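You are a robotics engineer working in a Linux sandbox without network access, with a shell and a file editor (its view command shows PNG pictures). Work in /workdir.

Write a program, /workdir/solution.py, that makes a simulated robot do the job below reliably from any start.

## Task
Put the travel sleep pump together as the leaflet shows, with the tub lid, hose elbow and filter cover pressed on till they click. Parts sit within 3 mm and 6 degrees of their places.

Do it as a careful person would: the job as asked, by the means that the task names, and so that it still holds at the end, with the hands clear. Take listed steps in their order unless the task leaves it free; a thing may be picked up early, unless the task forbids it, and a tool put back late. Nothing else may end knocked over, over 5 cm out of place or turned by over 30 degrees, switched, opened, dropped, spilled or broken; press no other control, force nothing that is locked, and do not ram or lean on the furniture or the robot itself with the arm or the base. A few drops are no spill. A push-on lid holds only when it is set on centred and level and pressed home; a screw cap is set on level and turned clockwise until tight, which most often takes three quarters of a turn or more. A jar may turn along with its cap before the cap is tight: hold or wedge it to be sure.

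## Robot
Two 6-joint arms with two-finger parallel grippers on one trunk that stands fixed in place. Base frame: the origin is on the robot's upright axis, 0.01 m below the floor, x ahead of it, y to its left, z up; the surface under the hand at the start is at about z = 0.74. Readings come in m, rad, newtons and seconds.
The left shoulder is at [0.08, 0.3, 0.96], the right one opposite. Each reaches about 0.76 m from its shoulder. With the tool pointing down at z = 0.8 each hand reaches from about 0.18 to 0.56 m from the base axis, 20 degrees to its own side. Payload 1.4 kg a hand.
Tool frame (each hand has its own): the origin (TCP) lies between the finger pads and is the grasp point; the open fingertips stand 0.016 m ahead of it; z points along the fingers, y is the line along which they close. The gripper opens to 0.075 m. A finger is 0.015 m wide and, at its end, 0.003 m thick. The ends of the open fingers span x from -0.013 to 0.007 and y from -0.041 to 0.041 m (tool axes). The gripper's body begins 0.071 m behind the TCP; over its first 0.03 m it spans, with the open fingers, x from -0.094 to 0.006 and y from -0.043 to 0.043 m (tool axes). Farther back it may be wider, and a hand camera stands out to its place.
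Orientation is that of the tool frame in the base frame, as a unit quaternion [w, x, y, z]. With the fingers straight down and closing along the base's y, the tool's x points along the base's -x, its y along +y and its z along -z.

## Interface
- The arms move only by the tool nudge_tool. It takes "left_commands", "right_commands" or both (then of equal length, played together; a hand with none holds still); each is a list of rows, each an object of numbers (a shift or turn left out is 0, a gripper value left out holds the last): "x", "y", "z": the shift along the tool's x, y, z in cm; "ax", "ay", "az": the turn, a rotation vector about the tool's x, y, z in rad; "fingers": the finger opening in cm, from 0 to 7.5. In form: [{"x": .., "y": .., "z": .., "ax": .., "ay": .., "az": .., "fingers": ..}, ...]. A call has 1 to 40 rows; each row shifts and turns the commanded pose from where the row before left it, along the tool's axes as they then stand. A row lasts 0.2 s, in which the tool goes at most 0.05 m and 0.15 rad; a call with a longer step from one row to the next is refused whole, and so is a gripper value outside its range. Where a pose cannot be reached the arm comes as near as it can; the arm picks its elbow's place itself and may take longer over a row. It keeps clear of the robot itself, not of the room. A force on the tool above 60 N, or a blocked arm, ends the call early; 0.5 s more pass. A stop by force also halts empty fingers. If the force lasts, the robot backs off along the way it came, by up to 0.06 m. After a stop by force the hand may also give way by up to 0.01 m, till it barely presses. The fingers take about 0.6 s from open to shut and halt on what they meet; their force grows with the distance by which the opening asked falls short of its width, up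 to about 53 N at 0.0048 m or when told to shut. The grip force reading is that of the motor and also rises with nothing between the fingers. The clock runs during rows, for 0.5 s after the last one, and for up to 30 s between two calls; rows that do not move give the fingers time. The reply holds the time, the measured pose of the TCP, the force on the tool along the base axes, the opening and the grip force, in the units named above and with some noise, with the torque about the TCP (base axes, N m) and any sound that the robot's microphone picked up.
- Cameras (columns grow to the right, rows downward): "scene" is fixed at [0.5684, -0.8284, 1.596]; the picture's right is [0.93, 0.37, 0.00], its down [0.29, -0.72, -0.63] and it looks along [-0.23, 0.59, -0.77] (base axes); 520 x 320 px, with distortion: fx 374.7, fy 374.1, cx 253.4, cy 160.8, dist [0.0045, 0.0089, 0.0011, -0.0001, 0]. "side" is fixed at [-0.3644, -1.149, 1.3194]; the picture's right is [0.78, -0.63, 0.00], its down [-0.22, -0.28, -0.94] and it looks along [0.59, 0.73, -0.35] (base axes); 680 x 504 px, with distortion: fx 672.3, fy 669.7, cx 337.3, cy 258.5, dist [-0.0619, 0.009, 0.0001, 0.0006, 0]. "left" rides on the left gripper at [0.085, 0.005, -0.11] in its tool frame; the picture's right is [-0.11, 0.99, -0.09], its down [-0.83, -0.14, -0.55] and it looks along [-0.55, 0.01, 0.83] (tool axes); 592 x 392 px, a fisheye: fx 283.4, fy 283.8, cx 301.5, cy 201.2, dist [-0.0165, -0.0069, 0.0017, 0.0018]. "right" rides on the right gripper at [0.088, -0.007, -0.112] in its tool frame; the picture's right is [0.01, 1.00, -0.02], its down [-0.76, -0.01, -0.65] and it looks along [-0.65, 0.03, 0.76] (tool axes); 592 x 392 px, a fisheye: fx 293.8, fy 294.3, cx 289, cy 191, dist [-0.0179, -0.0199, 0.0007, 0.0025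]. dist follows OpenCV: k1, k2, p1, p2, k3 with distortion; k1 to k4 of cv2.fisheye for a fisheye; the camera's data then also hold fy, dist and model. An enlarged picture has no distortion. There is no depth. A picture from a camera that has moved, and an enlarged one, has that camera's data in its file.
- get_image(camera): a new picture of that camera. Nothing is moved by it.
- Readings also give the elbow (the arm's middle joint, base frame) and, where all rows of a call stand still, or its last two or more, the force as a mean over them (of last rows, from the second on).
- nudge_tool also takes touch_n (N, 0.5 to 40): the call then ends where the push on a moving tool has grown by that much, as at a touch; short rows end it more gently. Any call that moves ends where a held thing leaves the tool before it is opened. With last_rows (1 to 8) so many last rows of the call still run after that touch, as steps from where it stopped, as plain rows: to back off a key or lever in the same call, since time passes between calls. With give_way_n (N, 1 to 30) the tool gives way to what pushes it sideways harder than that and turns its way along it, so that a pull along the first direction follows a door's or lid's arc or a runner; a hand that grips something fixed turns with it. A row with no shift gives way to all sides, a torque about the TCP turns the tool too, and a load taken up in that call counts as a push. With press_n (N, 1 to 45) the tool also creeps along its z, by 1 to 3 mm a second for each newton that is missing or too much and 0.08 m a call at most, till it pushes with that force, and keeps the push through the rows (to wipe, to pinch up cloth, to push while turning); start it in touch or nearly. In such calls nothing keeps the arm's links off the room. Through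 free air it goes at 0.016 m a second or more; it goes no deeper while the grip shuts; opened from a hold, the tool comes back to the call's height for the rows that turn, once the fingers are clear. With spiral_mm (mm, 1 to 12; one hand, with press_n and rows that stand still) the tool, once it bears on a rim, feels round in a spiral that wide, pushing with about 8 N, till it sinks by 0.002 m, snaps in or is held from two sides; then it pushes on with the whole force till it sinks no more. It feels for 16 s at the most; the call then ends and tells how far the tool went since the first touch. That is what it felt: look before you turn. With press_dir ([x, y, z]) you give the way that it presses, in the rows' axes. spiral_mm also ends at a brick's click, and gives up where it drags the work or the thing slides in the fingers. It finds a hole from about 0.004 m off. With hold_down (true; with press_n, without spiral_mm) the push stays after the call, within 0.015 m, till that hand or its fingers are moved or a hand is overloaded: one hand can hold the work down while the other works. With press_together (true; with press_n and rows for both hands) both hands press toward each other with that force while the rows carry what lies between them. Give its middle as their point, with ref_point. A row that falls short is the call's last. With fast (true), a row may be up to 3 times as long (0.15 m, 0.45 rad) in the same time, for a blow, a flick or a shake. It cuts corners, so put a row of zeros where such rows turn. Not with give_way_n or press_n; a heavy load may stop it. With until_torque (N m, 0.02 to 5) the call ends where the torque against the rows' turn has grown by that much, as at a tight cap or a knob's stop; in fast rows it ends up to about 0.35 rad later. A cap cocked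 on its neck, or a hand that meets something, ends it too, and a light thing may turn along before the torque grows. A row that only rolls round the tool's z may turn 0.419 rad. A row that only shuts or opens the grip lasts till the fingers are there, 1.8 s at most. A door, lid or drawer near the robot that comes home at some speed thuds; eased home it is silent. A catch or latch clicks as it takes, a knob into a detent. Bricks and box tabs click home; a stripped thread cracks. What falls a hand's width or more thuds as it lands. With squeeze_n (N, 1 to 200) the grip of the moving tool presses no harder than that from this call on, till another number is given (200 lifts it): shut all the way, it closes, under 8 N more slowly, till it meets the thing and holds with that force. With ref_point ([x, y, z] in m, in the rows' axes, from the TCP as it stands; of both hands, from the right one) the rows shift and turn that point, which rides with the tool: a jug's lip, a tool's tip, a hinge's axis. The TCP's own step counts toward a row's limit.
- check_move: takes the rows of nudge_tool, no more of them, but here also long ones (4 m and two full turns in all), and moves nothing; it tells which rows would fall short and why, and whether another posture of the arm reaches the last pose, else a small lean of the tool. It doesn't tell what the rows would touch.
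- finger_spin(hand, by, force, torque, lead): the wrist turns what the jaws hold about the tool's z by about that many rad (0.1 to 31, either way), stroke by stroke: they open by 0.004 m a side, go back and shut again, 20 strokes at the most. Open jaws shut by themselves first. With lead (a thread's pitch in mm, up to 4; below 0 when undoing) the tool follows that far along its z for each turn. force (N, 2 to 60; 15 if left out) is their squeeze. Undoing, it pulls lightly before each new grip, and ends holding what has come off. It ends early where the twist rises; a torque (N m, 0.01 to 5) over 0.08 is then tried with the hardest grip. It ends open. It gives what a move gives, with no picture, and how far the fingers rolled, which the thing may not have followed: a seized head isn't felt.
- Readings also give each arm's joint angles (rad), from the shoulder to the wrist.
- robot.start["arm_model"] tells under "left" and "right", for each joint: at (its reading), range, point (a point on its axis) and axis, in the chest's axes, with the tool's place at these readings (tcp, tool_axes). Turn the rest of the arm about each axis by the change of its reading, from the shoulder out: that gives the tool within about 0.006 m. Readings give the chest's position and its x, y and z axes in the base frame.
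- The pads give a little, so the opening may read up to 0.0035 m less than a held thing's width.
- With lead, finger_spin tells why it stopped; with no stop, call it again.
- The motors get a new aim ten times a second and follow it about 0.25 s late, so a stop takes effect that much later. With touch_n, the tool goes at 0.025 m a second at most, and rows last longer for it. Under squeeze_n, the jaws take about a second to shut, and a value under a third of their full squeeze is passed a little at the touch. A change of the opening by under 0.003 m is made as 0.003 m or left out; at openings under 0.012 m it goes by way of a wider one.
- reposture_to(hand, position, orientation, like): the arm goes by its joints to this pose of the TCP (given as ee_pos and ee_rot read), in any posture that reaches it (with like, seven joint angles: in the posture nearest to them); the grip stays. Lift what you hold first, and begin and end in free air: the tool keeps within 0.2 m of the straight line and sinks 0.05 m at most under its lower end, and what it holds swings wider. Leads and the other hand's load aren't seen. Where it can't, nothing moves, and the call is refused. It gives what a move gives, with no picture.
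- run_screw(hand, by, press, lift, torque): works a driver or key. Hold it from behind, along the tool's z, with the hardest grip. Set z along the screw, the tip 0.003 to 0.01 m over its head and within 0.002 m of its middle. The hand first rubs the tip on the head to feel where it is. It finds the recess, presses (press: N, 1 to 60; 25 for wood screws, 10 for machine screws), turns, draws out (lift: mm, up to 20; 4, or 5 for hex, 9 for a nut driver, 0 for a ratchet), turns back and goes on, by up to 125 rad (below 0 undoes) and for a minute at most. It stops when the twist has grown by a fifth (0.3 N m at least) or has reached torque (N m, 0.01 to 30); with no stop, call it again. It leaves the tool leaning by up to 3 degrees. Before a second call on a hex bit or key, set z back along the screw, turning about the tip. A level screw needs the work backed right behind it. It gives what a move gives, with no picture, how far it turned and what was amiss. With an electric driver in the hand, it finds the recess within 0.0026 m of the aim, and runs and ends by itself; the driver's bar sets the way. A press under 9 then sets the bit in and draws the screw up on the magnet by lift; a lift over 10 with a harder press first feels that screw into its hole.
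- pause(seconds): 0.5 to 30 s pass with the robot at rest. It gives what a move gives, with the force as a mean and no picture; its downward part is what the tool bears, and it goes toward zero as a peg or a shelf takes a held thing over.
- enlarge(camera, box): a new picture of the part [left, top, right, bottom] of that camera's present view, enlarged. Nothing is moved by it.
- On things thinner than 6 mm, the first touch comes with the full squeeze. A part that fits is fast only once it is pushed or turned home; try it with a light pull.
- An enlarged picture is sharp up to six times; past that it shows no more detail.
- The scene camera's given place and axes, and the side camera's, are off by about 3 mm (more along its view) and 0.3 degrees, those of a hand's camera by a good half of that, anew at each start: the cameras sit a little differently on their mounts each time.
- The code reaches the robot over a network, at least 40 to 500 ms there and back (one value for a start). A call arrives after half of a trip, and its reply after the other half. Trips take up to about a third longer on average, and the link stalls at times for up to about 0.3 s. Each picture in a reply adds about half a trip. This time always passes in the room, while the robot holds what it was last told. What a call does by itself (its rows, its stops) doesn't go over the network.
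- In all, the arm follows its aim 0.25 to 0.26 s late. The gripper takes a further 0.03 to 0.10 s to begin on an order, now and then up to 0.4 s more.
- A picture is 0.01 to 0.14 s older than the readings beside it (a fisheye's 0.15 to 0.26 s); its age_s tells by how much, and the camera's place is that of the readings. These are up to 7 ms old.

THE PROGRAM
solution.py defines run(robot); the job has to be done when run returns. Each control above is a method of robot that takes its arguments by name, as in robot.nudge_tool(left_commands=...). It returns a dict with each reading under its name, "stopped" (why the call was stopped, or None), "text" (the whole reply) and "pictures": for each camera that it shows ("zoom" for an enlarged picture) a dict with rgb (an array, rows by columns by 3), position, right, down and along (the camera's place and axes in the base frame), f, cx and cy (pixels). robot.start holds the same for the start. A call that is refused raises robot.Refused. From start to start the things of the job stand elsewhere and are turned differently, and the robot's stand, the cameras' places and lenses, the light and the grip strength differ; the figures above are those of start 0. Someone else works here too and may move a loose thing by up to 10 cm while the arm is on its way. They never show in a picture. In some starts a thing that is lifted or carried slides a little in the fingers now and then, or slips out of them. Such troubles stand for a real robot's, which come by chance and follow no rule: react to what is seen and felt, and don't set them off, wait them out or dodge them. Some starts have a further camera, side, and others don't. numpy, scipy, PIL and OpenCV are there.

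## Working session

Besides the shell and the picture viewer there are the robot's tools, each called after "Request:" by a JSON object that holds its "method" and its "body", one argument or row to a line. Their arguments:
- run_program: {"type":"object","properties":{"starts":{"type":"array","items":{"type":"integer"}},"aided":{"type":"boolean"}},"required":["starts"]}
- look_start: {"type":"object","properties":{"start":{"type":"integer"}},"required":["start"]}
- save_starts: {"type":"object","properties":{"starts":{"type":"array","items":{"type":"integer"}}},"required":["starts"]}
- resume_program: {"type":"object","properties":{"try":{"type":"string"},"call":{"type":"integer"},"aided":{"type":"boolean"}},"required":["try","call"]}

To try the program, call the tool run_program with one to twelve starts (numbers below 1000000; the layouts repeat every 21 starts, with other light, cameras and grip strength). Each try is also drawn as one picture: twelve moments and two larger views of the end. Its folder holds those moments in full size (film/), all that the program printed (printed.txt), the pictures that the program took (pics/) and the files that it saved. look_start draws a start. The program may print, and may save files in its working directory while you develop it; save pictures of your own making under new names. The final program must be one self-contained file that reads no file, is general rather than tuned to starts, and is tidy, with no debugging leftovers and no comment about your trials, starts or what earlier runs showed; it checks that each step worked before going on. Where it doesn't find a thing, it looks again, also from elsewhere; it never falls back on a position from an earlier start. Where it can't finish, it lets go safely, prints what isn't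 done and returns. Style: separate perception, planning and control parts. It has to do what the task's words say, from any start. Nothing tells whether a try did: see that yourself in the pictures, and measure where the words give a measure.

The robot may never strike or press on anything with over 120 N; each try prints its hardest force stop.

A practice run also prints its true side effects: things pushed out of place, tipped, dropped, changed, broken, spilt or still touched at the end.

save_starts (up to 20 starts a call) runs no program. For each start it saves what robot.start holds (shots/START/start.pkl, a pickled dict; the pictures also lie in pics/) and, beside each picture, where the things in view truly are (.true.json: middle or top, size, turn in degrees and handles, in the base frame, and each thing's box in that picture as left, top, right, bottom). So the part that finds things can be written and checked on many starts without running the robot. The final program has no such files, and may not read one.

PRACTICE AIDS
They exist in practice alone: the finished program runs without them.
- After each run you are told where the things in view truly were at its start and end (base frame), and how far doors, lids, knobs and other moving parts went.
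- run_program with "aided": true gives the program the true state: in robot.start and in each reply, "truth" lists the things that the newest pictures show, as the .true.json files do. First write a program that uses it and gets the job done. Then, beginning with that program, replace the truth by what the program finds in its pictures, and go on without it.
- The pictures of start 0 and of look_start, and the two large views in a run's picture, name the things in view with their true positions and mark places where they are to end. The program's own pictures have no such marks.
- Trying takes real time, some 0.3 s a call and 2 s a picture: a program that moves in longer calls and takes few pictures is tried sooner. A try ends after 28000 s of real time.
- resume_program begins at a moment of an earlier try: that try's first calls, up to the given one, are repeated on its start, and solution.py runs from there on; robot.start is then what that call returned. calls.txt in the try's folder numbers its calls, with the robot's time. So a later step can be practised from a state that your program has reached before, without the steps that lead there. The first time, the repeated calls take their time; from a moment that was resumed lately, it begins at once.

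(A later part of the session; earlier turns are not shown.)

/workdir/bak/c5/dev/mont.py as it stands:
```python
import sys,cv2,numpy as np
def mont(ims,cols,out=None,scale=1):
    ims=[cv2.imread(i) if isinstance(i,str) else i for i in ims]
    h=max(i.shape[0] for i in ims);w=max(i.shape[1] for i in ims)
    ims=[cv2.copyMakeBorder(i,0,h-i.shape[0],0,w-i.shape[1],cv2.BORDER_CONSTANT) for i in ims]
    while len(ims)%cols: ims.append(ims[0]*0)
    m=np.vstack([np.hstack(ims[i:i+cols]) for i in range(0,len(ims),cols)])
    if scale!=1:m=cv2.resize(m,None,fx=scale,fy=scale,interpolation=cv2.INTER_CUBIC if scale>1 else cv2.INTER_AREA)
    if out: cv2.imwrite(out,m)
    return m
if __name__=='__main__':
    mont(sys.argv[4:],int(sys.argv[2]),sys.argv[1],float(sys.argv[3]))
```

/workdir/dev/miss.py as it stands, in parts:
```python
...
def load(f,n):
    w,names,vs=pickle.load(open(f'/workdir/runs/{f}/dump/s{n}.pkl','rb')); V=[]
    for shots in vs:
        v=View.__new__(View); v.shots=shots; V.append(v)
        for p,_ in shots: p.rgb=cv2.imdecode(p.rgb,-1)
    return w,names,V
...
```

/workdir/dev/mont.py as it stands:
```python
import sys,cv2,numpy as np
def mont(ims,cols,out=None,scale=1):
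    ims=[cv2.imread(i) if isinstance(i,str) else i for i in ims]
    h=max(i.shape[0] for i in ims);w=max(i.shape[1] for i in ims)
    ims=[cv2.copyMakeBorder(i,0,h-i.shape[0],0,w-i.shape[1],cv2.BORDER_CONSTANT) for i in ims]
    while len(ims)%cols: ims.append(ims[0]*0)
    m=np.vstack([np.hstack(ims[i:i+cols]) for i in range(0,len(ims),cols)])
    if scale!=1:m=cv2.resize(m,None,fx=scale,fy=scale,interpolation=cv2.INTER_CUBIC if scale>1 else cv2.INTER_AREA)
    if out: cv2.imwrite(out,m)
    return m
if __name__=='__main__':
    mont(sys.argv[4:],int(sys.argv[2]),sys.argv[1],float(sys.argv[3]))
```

Request:
{"method": "run_program", "body": {
  "starts": [78,135,96,98,85,86,88,89,90,92,94,95]
}}

```text
start 78: the program ran to its end; ended at 1226 s after 723 calls; force stops 0; side effects: none; picture: runs/044_start78/film.png
truly, at the start (base frame, m): travel sleep pump middle [0.543, -0.005, 0.775], turned -42.0 degrees; water tub middle [0.506, -0.353, 0.766], turned -59.0 degrees; baffle middle [0.648, -0.209, 0.762], turned 58.0 degrees; tub seal middle [0.535, -0.226, 0.75], turned -134.0 degrees; pleated filter middle [0.459, 0.247, 0.753], turned -44.0 degrees; coarse filter middle [0.492, 0.283, 0.753], turned 45.0 degrees; tub lid middle [0.672, -0.29, 0.764], turned -80.0 degrees; hose elbow middle [0.555, 0.364, 0.75], turned 78.0 degrees; filter cover middle [0.429, 0.356, 0.754], turned 132.0 degrees; parts board middle [0.531, 0.314, 0.739], turned -62.0 degrees
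truly, at the end (base frame, m): travel sleep pump middle [0.543, -0.005, 0.775], turned -42.0 degrees; water tub middle [0.59, -0.046, 0.774], turned -42.0 degrees; baffle middle [0.59, -0.046, 0.773], turned 138.0 degrees; tub seal middle [0.59, -0.046, 0.802], turned -42.0 degrees; pleated filter middle [0.527, 0.039, 0.821], turned -42.0 degrees; coarse filter middle [0.535, 0.048, 0.821], turned 138.0 degrees; tub lid middle [0.59, -0.046, 0.817], turned -42.0 degrees; hose elbow middle [0.596, -0.039, 0.839], turned -42.0 degrees; filter cover middle [0.532, 0.045, 0.823], turned 138.0 degrees; parts board middle [0.531, 0.314, 0.739], turned -62.0 degrees
The pump is put together.
push seal 0.6; elbox2; push coar -0.0
cpu 111 mem 366 calls 723

start 135: the program ran to its end; ended at 1231 s after 715 calls; force stops 0; side effects: none; picture: runs/044_start135/film.png
truly, at the start (base frame, m): travel sleep pump middle [0.494, 0.084, 0.766], turned -100.0 degrees; water tub middle [0.465, -0.338, 0.754], turned 69.0 degrees; baffle middle [0.501, 0.294, 0.753], turned 41.0 degrees; tub seal middle [0.618, 0.279, 0.741], turned -90.0 degrees; pleated filter middle [0.616, -0.128, 0.743], turned 20.0 degrees; coarse filter middle [0.618, 0.198, 0.726], turned 134.0 degrees; tub lid middle [0.499, 0.378, 0.754], turned 127.0 degrees; hose elbow middle [0.673, -0.237, 0.741], turned 79.0 degrees; filter cover middle [0.546, -0.251, 0.745], turned 29.0 degrees; parts board middle [0.559, 0.321, 0.732], turned 87.0 degrees; parts board middle [0.554, -0.195, 0.73], turned 102.0 degrees
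truly, at the end (base frame, m): travel sleep pump middle [0.494, 0.084, 0.766], turned -100.0 degrees; water tub middle [0.483, 0.023, 0.765], turned 79.0 degrees; baffle middle [0.482, 0.023, 0.764], turned -101.0 degrees; tub seal middle [0.483, 0.023, 0.794], turned -100.0 degrees; pleated filter middle [0.524, 0.122, 0.813], turned 80.0 degrees; coarse filter middle [0.536, 0.12, 0.813], turned 80.0 degrees; tub lid middle [0.483, 0.023, 0.808], turned 79.0 degrees; hose elbow middle [0.492, 0.021, 0.831], turned -100.0 degrees; filter cover middle [0.338, -0.202, 0.737], turned 34.0 degrees; parts board middle [0.558, 0.322, 0.732], turned 87.0 degrees; parts board middle [0.555, -0.195, 0.73], turned 102.0 degrees
Stopped, since no way is free for the right arm. Not done: filter cover.
elbox2; coarx2; push coar 0.0; ! [672] the filter cover does not go into its guides; ! [676] no way is free for the right arm; ! [677] no way is free for the right arm; ! [678] no way is free for the right arm; ! [679] no way is free for the right arm; ! [680] no way is free for the right arm; ! [681] no way is free for the right arm; ! [682] no way is free for the right arm; ! [683] no way is free for the right arm; ! [684] no way is free for the right arm; ! [685] no way is free for the right arm; ! [686] no way is free for the right arm; ! [687] no way is free for the right arm; ! [688] no way is free for the right arm; ! [689] no way is free for the right arm; ! [690] no way is free for the right arm; ! [691] no way is free for the right arm; ! [692] no way is free for the right arm; ! [693] no way is free for the right arm
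cpu 221 mem 401 calls 715

start 96: the program ran to its end; ended at 819 s after 603 calls; force stops 0; side effects: none; picture: runs/044_start96/film.png
truly, at the start (base frame, m): travel sleep pump middle [0.5, 0.021, 0.779], turned 163.0 degrees; water tub middle [0.587, -0.25, 0.77], turned 31.0 degrees; baffle middle [0.516, -0.284, 0.766], turned 104.0 degrees; tub seal middle [0.414, -0.295, 0.754], turned -88.0 degrees; pleated filter middle [0.512, 0.254, 0.756], turned -60.0 degrees; coarse filter middle [0.576, 0.219, 0.756], turned -88.0 degrees; tub lid middle [0.529, -0.375, 0.768], turned -126.0 degrees; hose elbow middle [0.707, 0.237, 0.754], turned 77.0 degrees; filter cover middle [0.481, 0.33, 0.758], turned 145.0 degrees; parts board middle [0.476, -0.339, 0.744], turned -88.0 degrees
truly, at the end (base frame, m): travel sleep pump middle [0.5, 0.021, 0.779], turned 163.0 degrees; water tub middle [0.44, 0.039, 0.778], turned 163.0 degrees; baffle middle [0.439, 0.039, 0.778], turned 163.0 degrees; tub seal middle [0.44, 0.039, 0.808], turned -17.0 degrees; pleated filter middle [0.535, -0.014, 0.827], turned -17.0 degrees; coarse filter middle [0.532, -0.027, 0.828], turned 163.0 degrees; tub lid middle [0.44, 0.039, 0.823], turned -17.0 degrees; hose elbow middle [0.437, 0.03, 0.846], turned 163.0 degrees; filter cover middle [0.533, -0.022, 0.829], turned 163.0 degrees; parts board middle [0.476, -0.339, 0.744], turned -88.0 degrees
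The pump is put together.
push seal 0.0; elbox2; coarx2
cpu 168 mem 375 calls 603

start 98: the program ran to its end; ended at 971 s after 619 calls; force stops 0; side effects: none; picture: runs/044_start98/film.png
truly, at the start (base frame, m): travel sleep pump middle [0.44, -0.198, 0.777], turned -9.0 degrees; water tub middle [0.347, -0.52, 0.768], turned 103.0 degrees; baffle middle [0.568, -0.411, 0.763], turned 124.0 degrees; tub seal middle [0.406, -0.4, 0.749], turned 67.0 degrees; pleated filter middle [0.443, 0.04, 0.752], turned 46.0 degrees; coarse filter middle [0.544, 0.054, 0.752], turned 27.0 degrees; tub lid middle [0.514, -0.543, 0.764], turned 39.0 degrees; hose elbow middle [0.674, 0.115, 0.749], turned 142.0 degrees; filter cover middle [0.581, 0.149, 0.754], turned -42.0 degrees; parts board middle [0.468, -0.459, 0.739], turned -102.0 degrees
truly, at the end (base frame, m): travel sleep pump middle [0.492, -0.181, 0.777], turned -9.0 degrees; water tub middle [0.56, -0.191, 0.776], turned 171.0 degrees; baffle middle [0.56, -0.191, 0.775], turned 171.0 degrees; tub seal middle [0.56, -0.191, 0.808], turned 171.0 degrees; pleated filter middle [0.449, -0.149, 0.83], turned -9.0 degrees; coarse filter middle [0.451, -0.135, 0.83], turned -9.0 degrees; tub lid middle [0.56, -0.191, 0.824], turned 171.0 degrees; hose elbow middle [0.562, -0.181, 0.85], turned -8.0 degrees; filter cover middle [0.45, -0.141, 0.832], turned -9.0 degrees; parts board middle [0.468, -0.459, 0.739], turned -102.0 degrees
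The pump is put together.
push seal 1.8; elbox3; elbox2
cpu 155 mem 388 calls 619

start 85: the program ran to its end; ended at 932 s after 702 calls; force stops 0; side effects: none; picture: runs/044_start85/film.png
truly, at the start (base frame, m): travel sleep pump middle [0.516, -0.035, 0.767], turned -77.0 degrees; water tub middle [0.459, -0.399, 0.758], turned -2.0 degrees; baffle middle [0.56, -0.216, 0.754], turned -65.0 degrees; tub seal middle [0.457, -0.24, 0.741], turned -75.0 degrees; pleated filter middle [0.494, 0.268, 0.744], turned -120.0 degrees; coarse filter middle [0.475, 0.202, 0.744], turned -78.0 degrees; tub lid middle [0.599, -0.299, 0.756], turned -75.0 degrees; hose elbow middle [0.546, 0.21, 0.741], turned 89.0 degrees; filter cover middle [0.464, 0.292, 0.744], turned 158.0 degrees; parts board middle [0.528, -0.27, 0.732], turned -75.0 degrees
truly, at the end (base frame, m): travel sleep pump middle [0.516, -0.035, 0.767], turned -77.0 degrees; water tub middle [0.53, -0.099, 0.766], turned 103.0 degrees; baffle middle [0.53, -0.099, 0.766], turned 103.0 degrees; tub seal middle [0.53, -0.1, 0.797], turned -77.0 degrees; pleated filter middle [0.529, 0.014, 0.817], turned -77.0 degrees; coarse filter middle [0.542, 0.016, 0.817], turned -77.0 degrees; tub lid middle [0.53, -0.099, 0.812], turned -77.0 degrees; hose elbow middle [0.54, -0.097, 0.836], turned -77.0 degrees; filter cover middle [0.536, 0.015, 0.819], turned 103.0 degrees; parts board middle [0.528, -0.27, 0.732], turned -75.0 degrees
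The pump is put together.
push seal -0.0; elbox2; push coar -0.0
cpu 140 mem 392 calls 702

start 86: the program ran to its end; ended at 1154 s after 667 calls; force stops 0; side effects: none; picture: runs/044_start86/film.png
truly, at the start (base frame, m): travel sleep pump middle [0.431, 0.038, 0.781], turned 163.0 degrees; water tub middle [0.418, -0.364, 0.773], turned 92.0 degrees; baffle middle [0.601, -0.248, 0.768], turned -30.0 degrees; tub seal middle [0.48, -0.215, 0.755], turned -81.0 degrees; pleated filter middle [0.449, 0.235, 0.758], turned -123.0 degrees; coarse filter middle [0.615, 0.285, 0.758], turned 160.0 degrees; tub lid middle [0.588, -0.316, 0.77], turned -74.0 degrees; hose elbow middle [0.458, 0.359, 0.756], turned 88.0 degrees; filter cover middle [0.586, 0.362, 0.76], turned 110.0 degrees; parts board middle [0.537, 0.294, 0.744], turned -85.0 degrees; parts board middle [0.547, -0.281, 0.746], turned -92.0 degrees
truly, at the end (base frame, m): travel sleep pump middle [0.431, 0.038, 0.781], turned 163.0 degrees; water tub middle [0.369, 0.058, 0.78], turned 163.0 degrees; baffle middle [0.369, 0.058, 0.78], turned -18.0 degrees; tub seal middle [0.369, 0.058, 0.81], turned -17.0 degrees; pleated filter middle [0.466, 0.002, 0.83], turned 162.0 degrees; coarse filter middle [0.462, -0.011, 0.831], turned -17.0 degrees; tub lid middle [0.369, 0.058, 0.826], turned -17.0 degrees; hose elbow middle [0.366, 0.048, 0.849], turned 160.0 degrees; filter cover middle [0.464, -0.006, 0.832], turned -17.0 degrees; parts board middle [0.537, 0.294, 0.744], turned -85.0 degrees; parts board middle [0.547, -0.281, 0.746], turned -92.0 degrees
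The pump is put together.
push seal 0.2; elbox2; push elbo -0.0; push coar 0.0; push coar 0.0
cpu 154 mem 379 calls 667

start 88: the program ran to its end; ended at 1103 s after 763 calls; force stops 0; side effects: none; picture: runs/044_start88/film.png
truly, at the start (base frame, m): travel sleep pump middle [0.444, -0.019, 0.776], turned 126.0 degrees; water tub middle [0.424, 0.182, 0.767], turned 166.0 degrees; baffle middle [0.573, 0.328, 0.763], turned -27.0 degrees; tub seal middle [0.444, 0.315, 0.751], turned 92.0 degrees; pleated filter middle [0.436, -0.325, 0.753], turned 19.0 degrees; coarse filter middle [0.653, 0.319, 0.746], turned -97.0 degrees; tub lid middle [0.587, 0.259, 0.765], turned 101.0 degrees; hose elbow middle [0.575, -0.261, 0.751], turned 75.0 degrees; filter cover middle [0.482, -0.226, 0.755], turned 131.0 degrees; parts board middle [0.531, -0.291, 0.74], turned -91.0 degrees; parts board middle [0.524, 0.272, 0.742], turned -86.0 degrees
truly, at the end (base frame, m): travel sleep pump middle [0.444, -0.019, 0.776], turned 126.0 degrees; water tub middle [0.408, 0.032, 0.775], turned -54.0 degrees; baffle middle [0.408, 0.032, 0.775], turned -54.0 degrees; tub seal middle [0.408, 0.032, 0.804], turned 126.0 degrees; pleated filter middle [0.451, -0.066, 0.823], turned 126.0 degrees; coarse filter middle [0.441, -0.074, 0.823], turned 126.0 degrees; tub lid middle [0.408, 0.032, 0.819], turned 126.0 degrees; hose elbow middle [0.4, 0.027, 0.841], turned 124.0 degrees; filter cover middle [0.445, -0.071, 0.825], turned 126.0 degrees; parts board middle [0.524, -0.294, 0.74], turned -91.0 degrees; parts board middle [0.524, 0.272, 0.742], turned -86.0 degrees
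The pump is put together.
push baff 0.0; elbox2; ! [363] the fingers did not get to the hose elbow; elbox2; push elbo 0.0; coarx2; push coar 0.0; ! [649] the filter cover is not where it was; push cove 0.0
cpu 260 mem 402 calls 763

start 89: the program ran to its end; ended at 928 s after 624 calls; force stops 0; side effects: none; picture: runs/044_start89/film.png
truly, at the start (base frame, m): travel sleep pump middle [0.447, 0.105, 0.775], turned 88.0 degrees; water tub middle [0.703, 0.343, 0.766], turned -176.0 degrees; baffle middle [0.534, 0.311, 0.762], turned 144.0 degrees; tub seal middle [0.643, 0.241, 0.749], turned 78.0 degrees; pleated filter middle [0.543, -0.194, 0.751], turned -33.0 degrees; coarse filter middle [0.418, -0.332, 0.751], turned -164.0 degrees; tub lid middle [0.571, 0.381, 0.763], turned 69.0 degrees; hose elbow middle [0.541, -0.325, 0.749], turned -59.0 degrees; filter cover middle [0.421, -0.278, 0.753], turned -75.0 degrees; parts board middle [0.466, -0.242, 0.737], turned 83.0 degrees
truly, at the end (base frame, m): travel sleep pump middle [0.447, 0.105, 0.775], turned 88.0 degrees; water tub middle [0.449, 0.17, 0.774], turned 88.0 degrees; baffle middle [0.449, 0.169, 0.773], turned 88.0 degrees; tub seal middle [0.45, 0.17, 0.804], turned 89.0 degrees; pleated filter middle [0.422, 0.061, 0.824], turned 88.0 degrees; coarse filter middle [0.409, 0.062, 0.824], turned -92.0 degrees; tub lid middle [0.449, 0.17, 0.82], turned 89.0 degrees; hose elbow middle [0.439, 0.17, 0.843], turned 88.0 degrees; filter cover middle [0.414, 0.061, 0.826], turned 88.0 degrees; parts board middle [0.466, -0.242, 0.737], turned 83.0 degrees
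The pump is put together.
push seal 0.0; elbox2; push elbo 0.0
cpu 137 mem 377 calls 624

start 90: the program ran to its end; ended at 763 s after 601 calls; force stops 0; side effects: none; picture: runs/044_start90/film.png
truly, at the start (base frame, m): travel sleep pump middle [0.467, 0.075, 0.768], turned -156.0 degrees; water tub middle [0.526, -0.279, 0.76], turned -95.0 degrees; baffle middle [0.646, -0.154, 0.756], turned -58.0 degrees; tub seal middle [0.554, -0.193, 0.743], turned 91.0 degrees; pleated filter middle [0.418, 0.317, 0.746], turned 135.0 degrees; coarse filter middle [0.379, 0.326, 0.746], turned -71.0 degrees; tub lid middle [0.678, -0.247, 0.756], turned -4.0 degrees; hose elbow middle [0.431, 0.466, 0.743], turned 106.0 degrees; filter cover middle [0.599, 0.307, 0.748], turned 88.0 degrees; parts board middle [0.502, 0.358, 0.732], turned -101.0 degrees; parts board middle [0.616, -0.212, 0.734], turned -78.0 degrees
truly, at the end (base frame, m): travel sleep pump middle [0.467, 0.075, 0.768], turned -156.0 degrees; water tub middle [0.409, 0.049, 0.768], turned 24.0 degrees; baffle middle [0.409, 0.049, 0.767], turned 24.0 degrees; tub seal middle [0.409, 0.048, 0.797], turned -156.0 degrees; pleated filter middle [0.515, 0.072, 0.816], turned -156.0 degrees; coarse filter middle [0.521, 0.06, 0.816], turned -156.0 degrees; tub lid middle [0.409, 0.049, 0.812], turned 24.0 degrees; hose elbow middle [0.413, 0.04, 0.834], turned -156.0 degrees; filter cover middle [0.518, 0.065, 0.818], turned 24.0 degrees; parts board middle [0.502, 0.358, 0.732], turned -101.0 degrees; parts board middle [0.616, -0.212, 0.734], turned -78.0 degrees
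The pump is put together.
push seal 0.5; push seal 0.1; push cove 0.0
cpu 119 mem 376 calls 601

start 92: the program ran to its end; ended at 909 s after 672 calls; force stops 0; side effects: none; picture: runs/044_start92/film.png
truly, at the start (base frame, m): travel sleep pump middle [0.517, -0.053, 0.787], turned 3.0 degrees; water tub middle [0.447, 0.154, 0.778], turned -78.0 degrees; baffle middle [0.55, 0.313, 0.774], turned 113.0 degrees; tub seal middle [0.439, 0.304, 0.761], turned -78.0 degrees; pleated filter middle [0.492, -0.324, 0.763], turned 131.0 degrees; coarse filter middle [0.652, -0.295, 0.763], turned 147.0 degrees; tub lid middle [0.583, 0.236, 0.775], turned 102.0 degrees; hose elbow middle [0.592, 0.166, 0.756], turned -59.0 degrees; filter cover middle [0.665, -0.211, 0.765], turned -59.0 degrees; parts board middle [0.511, 0.27, 0.751], turned -78.0 degrees; parts board middle [0.592, -0.293, 0.749], turned -93.0 degrees
truly, at the end (base frame, m): travel sleep pump middle [0.517, -0.053, 0.787], turned 3.0 degrees; water tub middle [0.584, -0.05, 0.786], turned 3.0 degrees; baffle middle [0.584, -0.05, 0.786], turned -177.0 degrees; tub seal middle [0.584, -0.05, 0.817], turned 3.0 degrees; pleated filter middle [0.47, -0.031, 0.838], turned -177.0 degrees; coarse filter middle [0.469, -0.018, 0.838], turned -177.0 degrees; tub lid middle [0.584, -0.05, 0.833], turned 3.0 degrees; hose elbow middle [0.584, -0.04, 0.858], turned 4.0 degrees; filter cover middle [0.469, -0.023, 0.84], turned 3.0 degrees; parts board middle [0.512, 0.27, 0.751], turned -78.0 degrees; parts board middle [0.592, -0.293, 0.749], turned -93.0 degrees
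The pump is put together.
push seal 1.2; elbox2; push elbo 0.0; push coar 0.0
cpu 117 mem 389 calls 672

start 94: the program ran to its end; ended at 902 s after 634 calls; force stops 0; side effects: none; picture: runs/044_start94/film.png
truly, at the start (base frame, m): travel sleep pump middle [0.453, -0.012, 0.764], turned 140.0 degrees; water tub middle [0.357, -0.359, 0.754], turned 105.0 degrees; baffle middle [0.498, 0.151, 0.751], turned 101.0 degrees; tub seal middle [0.628, 0.121, 0.739], turned 74.0 degrees; pleated filter middle [0.563, -0.245, 0.742], turned -90.0 degrees; coarse filter middle [0.391, -0.281, 0.742], turned -67.0 degrees; tub lid middle [0.528, 0.245, 0.752], turned -61.0 degrees; hose elbow middle [0.616, -0.242, 0.738], turned 26.0 degrees; filter cover middle [0.452, -0.332, 0.743], turned -42.0 degrees; parts board middle [0.491, -0.282, 0.729], turned 90.0 degrees; parts board middle [0.585, 0.179, 0.73], turned 74.0 degrees
truly, at the end (base frame, m): travel sleep pump middle [0.453, -0.012, 0.764], turned 140.0 degrees; water tub middle [0.407, 0.028, 0.763], turned 140.0 degrees; baffle middle [0.407, 0.028, 0.762], turned 140.0 degrees; tub seal middle [0.407, 0.028, 0.791], turned -40.0 degrees; pleated filter middle [0.47, -0.056, 0.81], turned -41.0 degrees; coarse filter middle [0.463, -0.065, 0.81], turned -41.0 degrees; tub lid middle [0.407, 0.028, 0.806], turned -40.0 degrees; hose elbow middle [0.401, 0.021, 0.828], turned 139.0 degrees; filter cover middle [0.466, -0.061, 0.812], turned -40.0 degrees; parts board middle [0.491, -0.282, 0.729], turned 90.0 degrees; parts board middle [0.585, 0.179, 0.73], turned 74.0 degrees
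The pump is put together.
! [67] the water tub is not where it was; push seal 1.0; elbox2; push coar 0.0
cpu 159 mem 428 calls 634

start 95: the program ran to its end; ended at 748 s after 595 calls; force stops 0; side effects: none; picture: runs/044_start95/film.png
truly, at the start (base frame, m): travel sleep pump middle [0.57, 0.076, 0.768], turned -47.0 degrees; water tub middle [0.444, -0.292, 0.76], turned -99.0 degrees; baffle middle [0.509, -0.103, 0.755], turned 97.0 degrees; tub seal middle [0.405, -0.186, 0.743], turned 147.0 degrees; pleated filter middle [0.423, 0.218, 0.746], turned -58.0 degrees; coarse filter middle [0.471, 0.438, 0.738], turned -17.0 degrees; tub lid middle [0.556, -0.199, 0.757], turned -39.0 degrees; hose elbow middle [0.421, 0.308, 0.744], turned 43.0 degrees; filter cover middle [0.623, 0.323, 0.744], turned 66.0 degrees; parts board middle [0.483, 0.291, 0.733], turned -79.0 degrees; parts board middle [0.474, -0.184, 0.735], turned -59.0 degrees
truly, at the end (base frame, m): travel sleep pump middle [0.57, 0.076, 0.768], turned -47.0 degrees; water tub middle [0.611, 0.031, 0.767], turned -47.0 degrees; baffle middle [0.611, 0.032, 0.766], turned 133.0 degrees; tub seal middle [0.611, 0.031, 0.795], turned 133.0 degrees; pleated filter middle [0.558, 0.122, 0.814], turned -47.0 degrees; coarse filter middle [0.567, 0.13, 0.814], turned -47.0 degrees; tub lid middle [0.611, 0.031, 0.81], turned -47.0 degrees; hose elbow middle [0.618, 0.038, 0.832], turned -48.0 degrees; filter cover middle [0.563, 0.127, 0.816], turned 133.0 degrees; parts board middle [0.483, 0.291, 0.733], turned -79.0 degrees; parts board middle [0.474, -0.184, 0.735], turned -59.0 degrees
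The pump is put together.
push seal 0.0; elbox2; push coar 0.0
cpu 114 mem 370 calls 595
```

```bash
cd /workdir; mkdir -p bak/c9b; cp src/*.py src/header.txt bak/c9b/; grep -n "== step\|## " runs/044_start135/trace.txt | sed -n '/filter cover/,$p' | head -14 | cut -c1-120; n=$(grep -n "== step filter cover" runs/044_start135/trace.txt | head -1 | cut -d: -f1); sed -n "$n,$((n+62))p" runs/044_start135/trace.txt | cut -c1-112
```

```text
547:== step filter cover call 543 cpu 177
548:## route cove R55(-1,88)4.3 short 0.0 tcp [ 0.   7.4 30.6]
678:## ! [672] the filter cover does not go into its guides
683:== step filter cover call 676 cpu 180
684:## route cove R55(-2,81)1.8 short 0.0 tcp [ 1.1  1.5 29.5]
685:## ! [676] no way is free for the right arm
687:== step filter cover call 677 cpu 182
688:## route cove R55(-2,81)1.8 short 0.0 tcp [ 1.1  1.5 29.5]
689:## ! [677] no way is free for the right arm
691:== step filter cover call 678 cpu 183
692:## route cove R55(-2,81)1.8 short 0.0 tcp [ 1.1  1.5 29.5]
693:## ! [678] no way is free for the right arm
695:== step filter cover call 679 cpu 184
696:## route cove R55(-2,81)1.8 short 0.0 tcp [ 1.1  1.5 29.5]
== step filter cover call 543 cpu 177
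## route cove R55(-1,88)4.3 short 0.0 tcp [ 0.   7.4 30.6]
t946 l travel<stand_by z270.3 e(1 2 -2) F(5 1 1) o74.7 
t948 r set_fingers<_grip z357.3 e(-1 0 -0) F(5 0 2) o75.0 
t952 r travel<_grip z75.8 e(0 0 2) F(-8 1 1) o75.0 
  fit173 right filter cover sup 0.89 shown 1.00 [-3.9 -3.7 0.5|3.9 2.0 -0.4] r0.24 c0.43 
  fit174 scene filter cover sup 0.66 shown 0.57 [-0.7 2.4 1.2|-1.0 -1.3 0.4] r0.05 c0.98 
t955 r set_fingers<_grip z76.5 e(0 0 2) F(-7 0 -0) o75.0 
t957 r settle<_grip z58.5 e(-2 -1 2) F(-4 0 -0) o75.0 
t958 r settle<_grip z56.4 e(-3 -1 1) F(-9 1 1) o75.0 
t960 r settle<_grip z56.9 e(-2 -1 1) F(-7 0 1) o75.0 
t961 r settle<_grip z57.0 e(-1 -0 1) F(-6 0 0) o75.0 
t962 r settle<_grip z57.0 e(-0 -0 1) F(-9 0 0) o75.0 
  fit175 right filter cover sup 0.87 shown 1.00 [-0.3 -0.1 -0.2|0.7 0.7 -0.1] r0.22 c0.53 
  fit176 scene filter cover sup 0.84 shown 0.45 [-0.1 0.1 0.4|-1.0 -1.2 0.1] r0.31 c0.97 
t966 r settle<_grip z34.4 e(-0 0 1) F(-7 0 2) o75.0 
t967 r settle<_grip z29.7 e(-0 0 1) F(1 1 1) o75.0 
t969 r set_fingers<_grip z30.4 e(0 0 1) F(-1 -0 -0) o54.2 
t972 r rise<pick z73.1 e(-2 1 -2) F(-2 0 -1) o54.2 
  fit177 right filter cover sup 0.78 shown 0.95 [0.1 -0.9 4.4|0.7 -0.8 -0.1] r0.01 c0.96 
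  fit178 scene filter cover sup 0.94 shown 0.48 [-0.1 -0.1 0.2|-0.9 -1.0 -0.9] r0.31 c0.98 
t982 r travel<_lead_in z155.6 e(-1 -2 -1) F(-2 -4 1) o54.2 seat[-2.4 0.4 47.7|0.8 0.3 -0.0]
  fit179 left pump sup 0.79 shown 0.38 [-0.4 1.1 -1.0|0.2 0.2 0.0] r0.20 c1.00 
  fit180 scene pump sup 0.83 shown 0.55 [-0.1 -0.2 0.0|0.1 0.1 0.0] r0.30 c1.00 
  fit181 right filter cover sup 0.79 shown 1.00 [-1.4 0.6 -0.9|0.1 -2.1 -1.1] r0.02 c0.65 
  fit182 scene filter cover sup 0.39 shown 0.73 [1.4 -1.2 1.2|0.7 -0.5 0.0] r-0.38 c0.97 REJECT
t985 r _lead_in<place z152.2 e(-2 -3 -4) F(-0 1 -3) o54.2 seat[-4.1 0.9 43.5|-0.1 0.7 -0.2]
t987 r settle<_lead_in z145.9 e(-2 -1 2) F(-3 -5 2) o54.2 seat[1.1 1.1 37.1|0.2 -0.1 0.0]
t988 r settle<_lead_in z144.9 e(-1 -1 3) F(0 0 2) o54.2 seat[0.5 0.3 36.1|0.1 -0.2 0.0]
t989 r settle<_lead_in z143.6 e(-1 -1 3) F(-1 -0 1) o54.2 seat[0.2 0.3 34.8|0.1 -0.2 0.0]
  fit183 left pump sup 0.77 shown 0.33 [-0.1 0.1 0.2|0.0 -0.0 0.0] r0.18 c1.00 
  fit184 scene pump sup 0.83 shown 0.53 [-0.1 -0.1 0.0|0.1 0.1 0.1] r0.30 c1.00 
  fit185 right filter cover sup 0.78 shown 1.00 [-0.3 0.1 -0.2|0.2 -0.2 -0.5] r0.03 c0.65 
  fit186 scene filter cover sup 0.39 shown 0.71 [-0.6 -0.2 1.7|0.8 -0.4 0.3] r-0.40 c1.00 REJECT
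t993 r settle<_lead_in z139.2 e(-1 -1 2) F(-0 1 1) o54.2 seat[-0.5 0.4 30.3|0.1 0.1 0.0]
t994 r settle<_lead_in z138.0 e(-2 -0 -0) F(-3 -5 3) o54.2 seat[0.5 0.4 29.1|-0.2 0.2 0.0]
t995 r settle<_lead_in z138.9 e(-1 1 -0) F(-4 -4 1) o54.2 seat[0.9 -0.2 30.0|-0.2 0.0 0.0]
t996 r settle<_lead_in z137.3 e(-1 -0 -2) F(3 4 -3) o54.2 seat[-0.5 0.2 28.4|0.2 0.2 -0.1]
t998 r settle<_lead_in z139.6 e(-2 -1 -2) F(3 5 -3) o54.2 seat[-0.9 0.6 30.7|0.2 0.1 -0.2]
t999 r lower<_lead_in z139.8 e(-2 0 1) F(-3 -4 2) o54.2 seat[0.5 0.6 30.9|-0.3 -0.1 0.0]
t1000 r lower<_lead_in z137.1 e(-2 -0 1) F(-3 -2 1) o54.2 seat[-0.1 0.2 28.2|-0.2 0.0 0.0]
t1002 r lower<_lead_in z136.4 e(-1 1 3) F(3 5 -0) o54.2 seat[1.1 -0.7 27.5|-0.1 -0.5 -0.1]
t1003 r lower<_lead_in z135.5 e(-0 1 4) F(1 1 2) o54.2 seat[1.2 -0.5 26.6|-0.1 -0.4 -0.0]
t1004 r lower<_lead_in z135.7 e(-1 1 4) F(1 2 1) o54.2 seat[0.9 -0.4 26.8|-0.1 -0.4 0.1]
t1006 r lower<_lead_in z135.4 e(-0 1 4) F(-3 -4 4) o54.2 seat[1.2 -0.3 26.5|-0.1 -0.4 -0.1]
t1007 r lower<_lead_in z135.8 e(1 1 4) F(2 1 1) o54.2 seat[1.2 -0.4 26.9|-0.3 -0.5 -0.1]
t1008 r lower<_lead_in z135.9 e(0 2 5) F(5 6 1) o54.2 seat[0.9 1.1 27.0|-0.1 -0.6 -0.0]
t1009 r lower<_lead_in z135.7 e(-0 1 4) F(2 3 1) o54.2 seat[-1.3 0.4 26.9|-0.2 -0.0 -0.1]
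t1010 r lower<_lead_in z135.6 e(-1 1 4) F(-1 -1 2) o54.2 seat[-1.7 -0.0 26.8|-0.2 -0.0 -0.1]
t1012 r lower<_lead_in z136.0 e(-0 0 5) F(1 3 1) o54.2 seat[0.4 -1.5 27.1|0.0 -0.2 0.1]
t1013 r lower<_lead_in z135.8 e(-0 -0 5) F(-2 -3 1) o54.2 seat[1.1 -0.3 26.9|-0.0 -0.1 0.2]
t1014 r lower<_lead_in z135.9 e(0 1 5) F(-3 -4 2) o54.2 seat[1.9 1.2 27.0|-0.0 -0.0 0.2]
t1016 r lower<_lead_in z136.2 e(0 2 5) F(4 6 -0) o54.2 seat[0.9 1.5 27.3|-0.2 -0.5 0.2]
t1017 r lower<_lead_in z136.3 e(-1 3 5) F(0 0 1) o54.2 seat[-0.7 0.5 27.4|-0.1 -0.4 -0.2]
t1018 r lower<_lead_in z135.5 e(-1 2 5) F(-3 -4 3) o54.2 seat[-1.2 -1.0 26.6|0.1 0.2 -0.1]
t1020 r lower<_lead_in z136.7 e(-2 -0 1) F(2 4 -2) o54.2 seat[-0.4 -1.6 27.8|-0.3 -0.5 0.1]
t1022 r _lead_in<place z142.8 e(-1 -1 -1) F(4 4 -3) o54.2 seat[-0.6 -2.0 33.9|-0.1 -0.5 -0.0]
t1023 r settle<_lead_in z141.1 e(-1 -1 -2) F(1 0 -3) o54.2 seat[-0.6 0.3 32.2|-0.0 0.0 0.0]
  fit187 left pump sup 0.74 shown 0.33 [-0.0 0.1 -0.1|0.0 0.0 -0.0] r0.15 c1.00 
  fit188 scene pump sup 0.82 shown 0.53 [-0.0 -0.1 0.0|0.1 0.1 0.0] r0.30 c1.00 
  fit189 right filter cover sup 0.79 shown 0.83 [0.5 -0.8 1.4|-0.2 -7.5 -1.8] r0.15 c0.70 
  fit190 scene filter cover sup 0.37 shown 0.65 [0.6 -1.3 -0.5|0.3 0.5 0.4] r-0.35 c1.00 REJECT
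t1028 r settle<_lead_in z138.8 e(-1 -1 -1) F(-0 0 -2) o54.2 seat[-0.5 -0.2 31.2|-0.5 0.1 -0.2]
```

```bash
cd /workdir && python dev/mont.py view/a.png 4 0.7 runs/044_start135/ov/{175,177,178,179,181,182,189,190}.jpg; n=$(grep -n "## ! \[672\]" runs/044_start135/trace.txt | head -1 | cut -d: -f1); sed -n "609,$n p" runs/044_start135/trace.txt | grep "fit\|_lead_in<place" | cut -c1-112;  sed -n "$n,$((n+10))p" runs/044_start135/trace.txt | cut -c1-112; tail -25 runs/044_start135/trace.txt | cut -c1-112
```

```text
t1050 r _lead_in<place z139.4 e(-1 0 -3) F(0 -0 -2) o54.2 seat[0.8 -1.6 31.7|0.2 0.2 0.1]
  fit191 left pump sup 0.75 shown 0.40 [0.1 -0.1 -0.4|0.1 0.0 0.0] r0.14 c1.00 
  fit192 scene pump sup 0.81 shown 0.55 [-0.0 0.0 0.0|0.1 0.1 0.1] r0.29 c1.00 
  fit193 right filter cover sup 0.78 shown 0.97 [0.1 -0.3 -0.1|0.7 1.5 -0.7] r0.13 c0.63 
  fit194 scene filter cover sup 0.43 shown 0.50 [-1.6 0.1 -0.2|0.6 1.3 0.8] r-0.22 c1.00 REJECT
t1080 r _lead_in<place z138.7 e(0 -0 -2) F(1 1 -2) o54.2 seat[-0.3 -1.8 31.0|0.0 0.2 -0.3]
  fit195 left pump sup 0.77 shown 0.39 [0.1 -0.0 -0.3|0.1 0.0 0.0] r0.17 c1.00 
  fit196 scene pump sup 0.81 shown 0.55 [-0.0 0.0 0.0|0.1 0.1 0.0] r0.29 c1.00 
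  fit197 right filter cover sup 0.76 shown 0.97 [-0.0 -0.1 -0.1|0.3 0.5 -0.2] r0.12 c0.66 
  fit198 scene filter cover sup 0.43 shown 0.55 [-0.4 -1.0 -0.3|0.6 1.3 1.0] r-0.22 c1.00 REJECT
t1110 r _lead_in<place z138.6 e(-2 0 -2) F(0 -0 -2) o54.2 seat[0.8 -0.9 30.8|-0.2 -0.1 -0.1]
## ! [672] the filter cover does not go into its guides
t1112 r set_fingers<has_dropped z138.6 e(-2 0 -2) F(-0 -0 -1) o54.2 seat[0.8 -0.9 30.8|-0.2 -0.1 -0.1]
t1114 r rise<back_off z167.1 e(-1 -1 -3) F(-0 1 -2) o54.2 seat[0.0 -0.3 59.4|-0.2 -0.1 -0.1]
t1123 r travel<park z246.8 e(-2 0 -1) F(3 -2 1) o54.2 
t1126 l travel<park z293.0 e(-1 -1 -1) F(3 0 3) o74.7 
== step filter cover call 676 cpu 180
## route cove R55(-2,81)1.8 short 0.0 tcp [ 1.1  1.5 29.5]
## ! [676] no way is free for the right arm
t1128 r set_fingers<has_dropped z246.8 e(-2 0 -1) F(3 -2 1) o54.2 
== step filter cover call 677 cpu 182
## route cove R55(-2,81)1.8 short 0.0 tcp [ 1.1  1.5 29.5]
## ! [693] no way is free for the right arm
t1176 r set_fingers<has_dropped z246.8 e(-2 0 -1) F(3 -1 0) o54.2 
== step filter cover call 694 cpu 205
## route cove R55(-2,81)1.8 short 0.0 tcp [ 1.1  1.5 29.5]
t1178 r set_fingers<has_dropped z246.8 e(-2 0 -1) F(3 -2 0) o54.2 
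t1198 r travel<put_back z64.6 e(-1 -0 1) F(-2 -1 1) o54.2 
t1200 r settle<put_back z45.0 e(-0 -1 1) F(-1 0 2) o54.2 
t1201 r lower<put_back z42.9 e(-1 -1 1) F(0 -0 2) o54.2 
t1202 r lower<put_back z40.1 e(-0 -1 1) F(-3 -0 2) o54.2 
t1204 r lower<put_back z37.7 e(-0 -1 1) F(-3 0 2) o54.2 
t1205 r lower<put_back z35.6 e(0 -1 1) F(1 0 2) o54.2 
t1207 r lower<put_back z33.4 e(0 -1 1) F(-0 -1 0) o54.2 
t1208 r lower<put_back z30.5 e(-0 -0 1) F(0 -1 2) o54.2 
t1210 r lower<put_back z28.4 e(-1 -0 1) F(0 -0 2) o54.2 
t1211 r lower<put_back z24.7 e(-1 0 0) F(-2 -1 2) o54.2 
t1212 r lower<put_back z22.8 e(-0 0 1) F(2 -0 -0) o54.2 
t1214 r lower<put_back z20.3 e(-1 -0 1) F(-3 0 2) o54.2 
t1215 r lower<put_back z19.6 e(-1 0 2) F(-3 -0 6) o54.2 
t1217 r lower<put_back z19.2 e(-1 0 4) F(-1 -1 12) o54.2 
t1218 r lower<put_back z19.8 e(-1 0 2) F(0 -0 3) o54.2 
t1219 r rest<let_go z20.0 e(-0 0 0) F(0 1 -0) o54.2 
t1221 r set_fingers<let_go z20.1 e(-0 0 0) F(-0 -1 0) o60.2 
t1223 r rise<let_go z64.2 e(-0 -1 -1) F(2 -1 -1) o60.2 
t1227 r rise<back_off z168.8 e(-0 -0 -1) F(0 0 -2) o60.2 
t1231 r travel<park z247.3 e(2 1 -0) F(-1 1 -2) o60.2 
```

View /workdir/view/a.png

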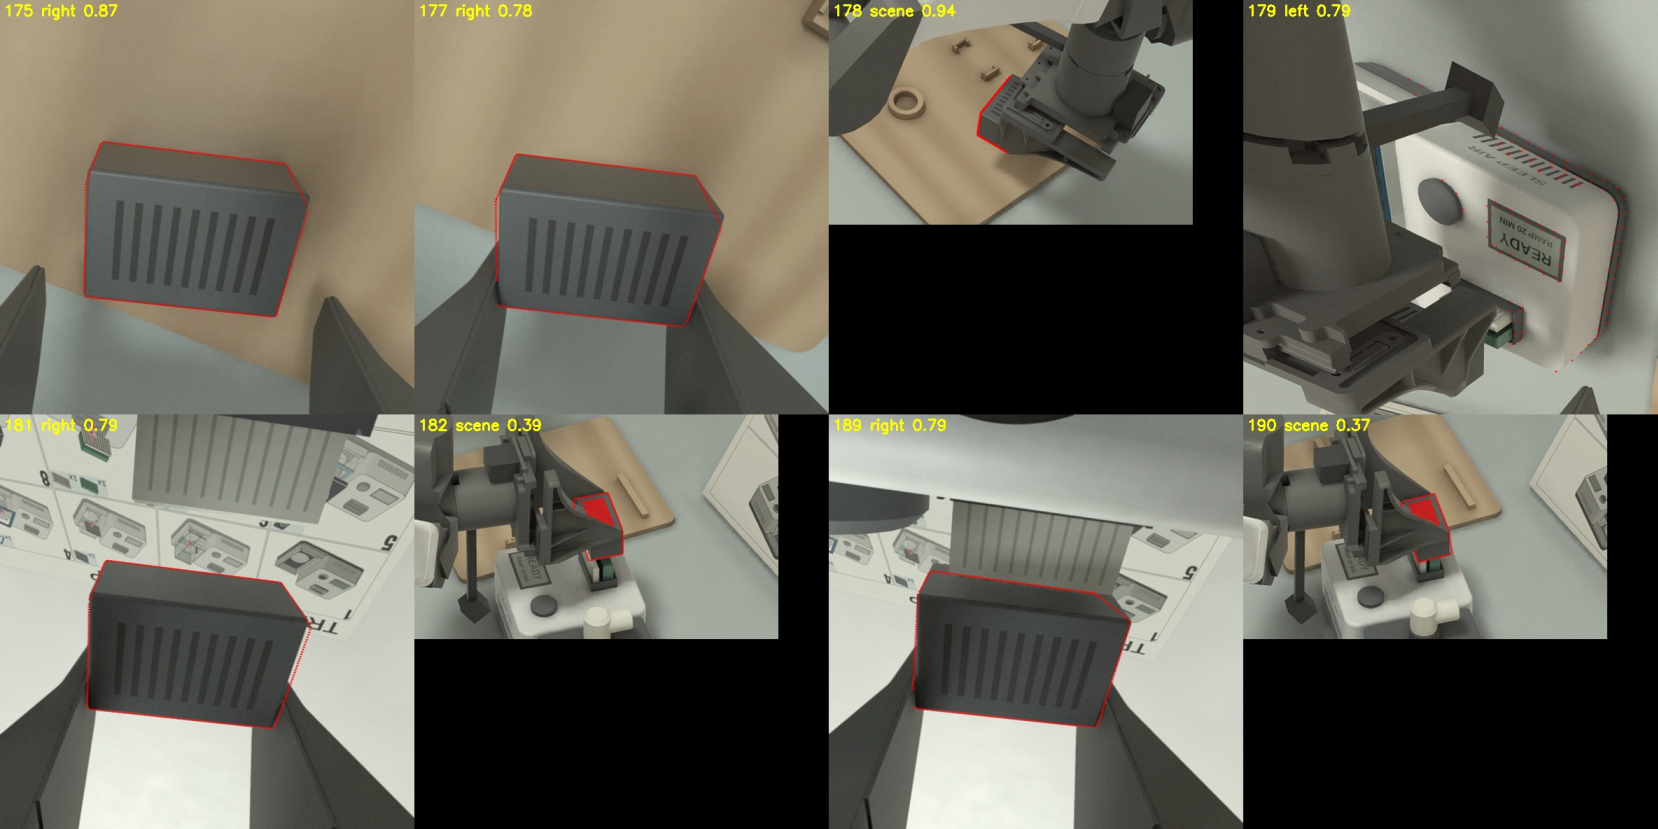

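```bash
cd /workdir && cat dev/miss.py; grep -n "find\|claim" runs/044_start135/trace.txt | head -30 | cut -c1-170; ls runs/044_start135/dump | grep -v state; grep -n "find\|Finder" dev/tracing.py
```

```text
"""miss.py folder n x y : replay a failed search, list claims near x,y"""
import sys; sys.path[:0]=['/workdir/src','/workdir/dev']
import pickle
from o_job import *
from viz import draw,NB
from mont import mont
np.set_printoptions(suppress=True,linewidth=200)
def load(f,n):
    w,names,vs=pickle.load(open(f'/workdir/runs/{f}/dump/s{n}.pkl','rb')); V=[]
    for shots in vs:
        v=View.__new__(View); v.shots=shots; V.append(v)
        for p,_ in shots: p.rgb=cv2.imdecode(p.rgb,-1)
    return w,names,V
if __name__=='__main__':
    w,names,V=load(*sys.argv[1:3]); at=np.array(list(map(float,sys.argv[3:5])))
    F=Finder(w,None); blocks=np.vstack([w.body(n).blocks() for n in w.things])
    C=F._claims(names[0],V,F._stances(names[0],len(sys.argv)>5,ON_BOARD),blocks)
    for c in C: print((np.array(c.votes)*100).round().astype(int),(c.body.pivot()*1e3).round().astype(int),round(heading_of(c.body.pose)/DEG),c.pictures[0].camera,'<<<' if np.linalg.norm(c.body.pivot()[:2]-at)<.02 else '')
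    b=Body(SHAPES[names[0]],w.scale,level_pose((*at,w.table_height()+.009),0)); near=[c for c in C if np.linalg.norm(c.body.pivot()[:2]-at)<.02]
    if near: b=max(near,key=lambda c:sum(c.votes)).body
    ims=[]
    for v in V:
        for p in v.pictures_of(b):
            im=draw(p,[b],np.vstack([blocks,p.screens]),60); c=p.project(b.pivot()); r=int(1.6*b.shape.radius*p.focal[0]/np.linalg.norm(b.pivot()-p.pose[:3,3]))
            ims.append(cv2.resize(cv2.getRectSubPix(im,(2*r,2*r),(float(c[0]),float(c[1]))),(330,330)))
    cv2.imwrite('/tmp/m.png',np.hstack(ims))
f168.pkl
f182.pkl
f186.pkl
f190.pkl
f194.pkl
f198.pkl
f97.pkl
lenses.pkl
s1.pkl
s2.pkl
world.pkl
47:_c=Finder._claims
53:Finder._claims=_claims
54:_f=Finder.find
55:def find(self,names,views,*a,**k):
59:Finder.find=find
```

```bash
cd /workdir && sed -n 1,40p runs/044_start135/trace.txt | grep -v "fit\|travel" | cut -c1-200; sed -n 44,60p dev/tracing.py; cd dev; for n in 1 2; do python - <<E
from miss import *
w,names,V=load('044_start135',$n); print(names,w.scale)
E
done; OPENBLAS_NUM_THREADS=1 python miss.py 044_start135 1 0.546 -0.251 | head -12; cp /tmp/m.png ../view/a.png
```

```text
  search leaflet 4 views 17st 1.2s [33 39] at [819  51 848] [ 18 -24] at [1004  321  870]
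  search water tub 6 views 37st 4.1s [12 15 28] at [ 468 -338  750] [-2] at [477 -12 757]
  search tub seal 6 views 37st 2.9s [39 33 36] at [620 282 737] [-11] at [621 241 733]
  search tub lid 6 views 37st 4.5s [25 21 19] at [501 382 751] [-11] at [505 394 743]
  search filter cover 6 views 25st 3.6s [25] at [ 549 -249  743] [-17] at [498 374 745]
  MISS ['filter cover'] 1
  search filter cover 6 views 148st 10.1s [24 17] at [ 551 -249  741] [24 15] at [ 550 -249  742]
  search coarse filter 6 views 36st 4.2s [28  8] at [618 201 721] [ 13 -10] at [ 429 -324  722]
  search hose elbow 6 views 120st 9.5s [29 12] at [ 675 -235  738] [-3] at [ 668 -244  742]
  search tub board 6 views 74st 3.1s [18 15 15] at [559 323 729] [17 17 12] at [560 323 728]
  search filter board 6 views 74st 3.2s [12 26  7] at [560 324 725] [27 11] at [ 556 -194  729]
  search filter board 6 views 74st 2.4s [27 11] at [ 556 -194  729] [23  3] at [ 556 -194  729]
  search baffle 6 views 48st 5.6s [33 15 10] at [502 296 748] [-2] at [472 -16 753]
  search pleated filter 6 views 36st 4.0s [-6] at [440 136 743] [-9] at [596 422 743]
  MISS ['pleated filter'] 2
  search pleated filter 6 views 54st 5.4s [-1] at [440 146 751] [-6] at [440 136 743]
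def pack(pic):
    p=copy.copy(pic); p.rgb=cv2.imencode('.png',pic.rgb)[1]; return p
def dump(name,obj): pickle.dump(obj,open(f'dump/{name}.pkl','wb'))
_c=Finder._claims
def _claims(self,name,views,any_face,blocks):
    t=time.process_time(); C=_c(self,name,views,any_face,blocks); L=sorted(C,key=lambda c:-sum(c.votes))
    L=L[:1]+[c for c in L[1:] if not alike(c.body,L[0].body)][:1]
    log(f'  search {name} {len(views)} views {len(any_face)}st {time.process_time()-t:.1f}s',*[f'{(np.array(c.votes)*100).round().astype(int)} at {(c.body.pivot()*1e3).round().astype(int)}' for c in L])
    return C
Finder._claims=_claims
_f=Finder.find
def find(self,names,views,*a,**k):
    ok=_f(self,names,views,*a,**k)
    if not ok and not a: N[1]+=1; log('  MISS',names,N[1]); dump(f's{N[1]}',(self.world,names,[[(pack(p),ar) for p,ar in v.shots] for v in views]))
    return ok
Finder.find=find
['filter cover'] 0.9464748295732244
['pleated filter'] 0.9464748295732244
[25] [ 549 -249  743] 28 right <<<
[-39] [544 538 745] 86 scene 
[-18] [ 540 -252  745] 7 right <<<
[-55] [546 540 745] 108 scene 
[-49] [498 382 745] 36 left 
[-17] [498 374 745] 72 scene 
[-51] [498 378 745] 50 scene 
[-42] [498 366 745] 79 scene 
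[-162] [554 548 745] 79 scene 
[-28] [500 378 745] 43 left 
[-41] [494 382 745] 158 left 
[-62] [480 398 745] 137 left 
```

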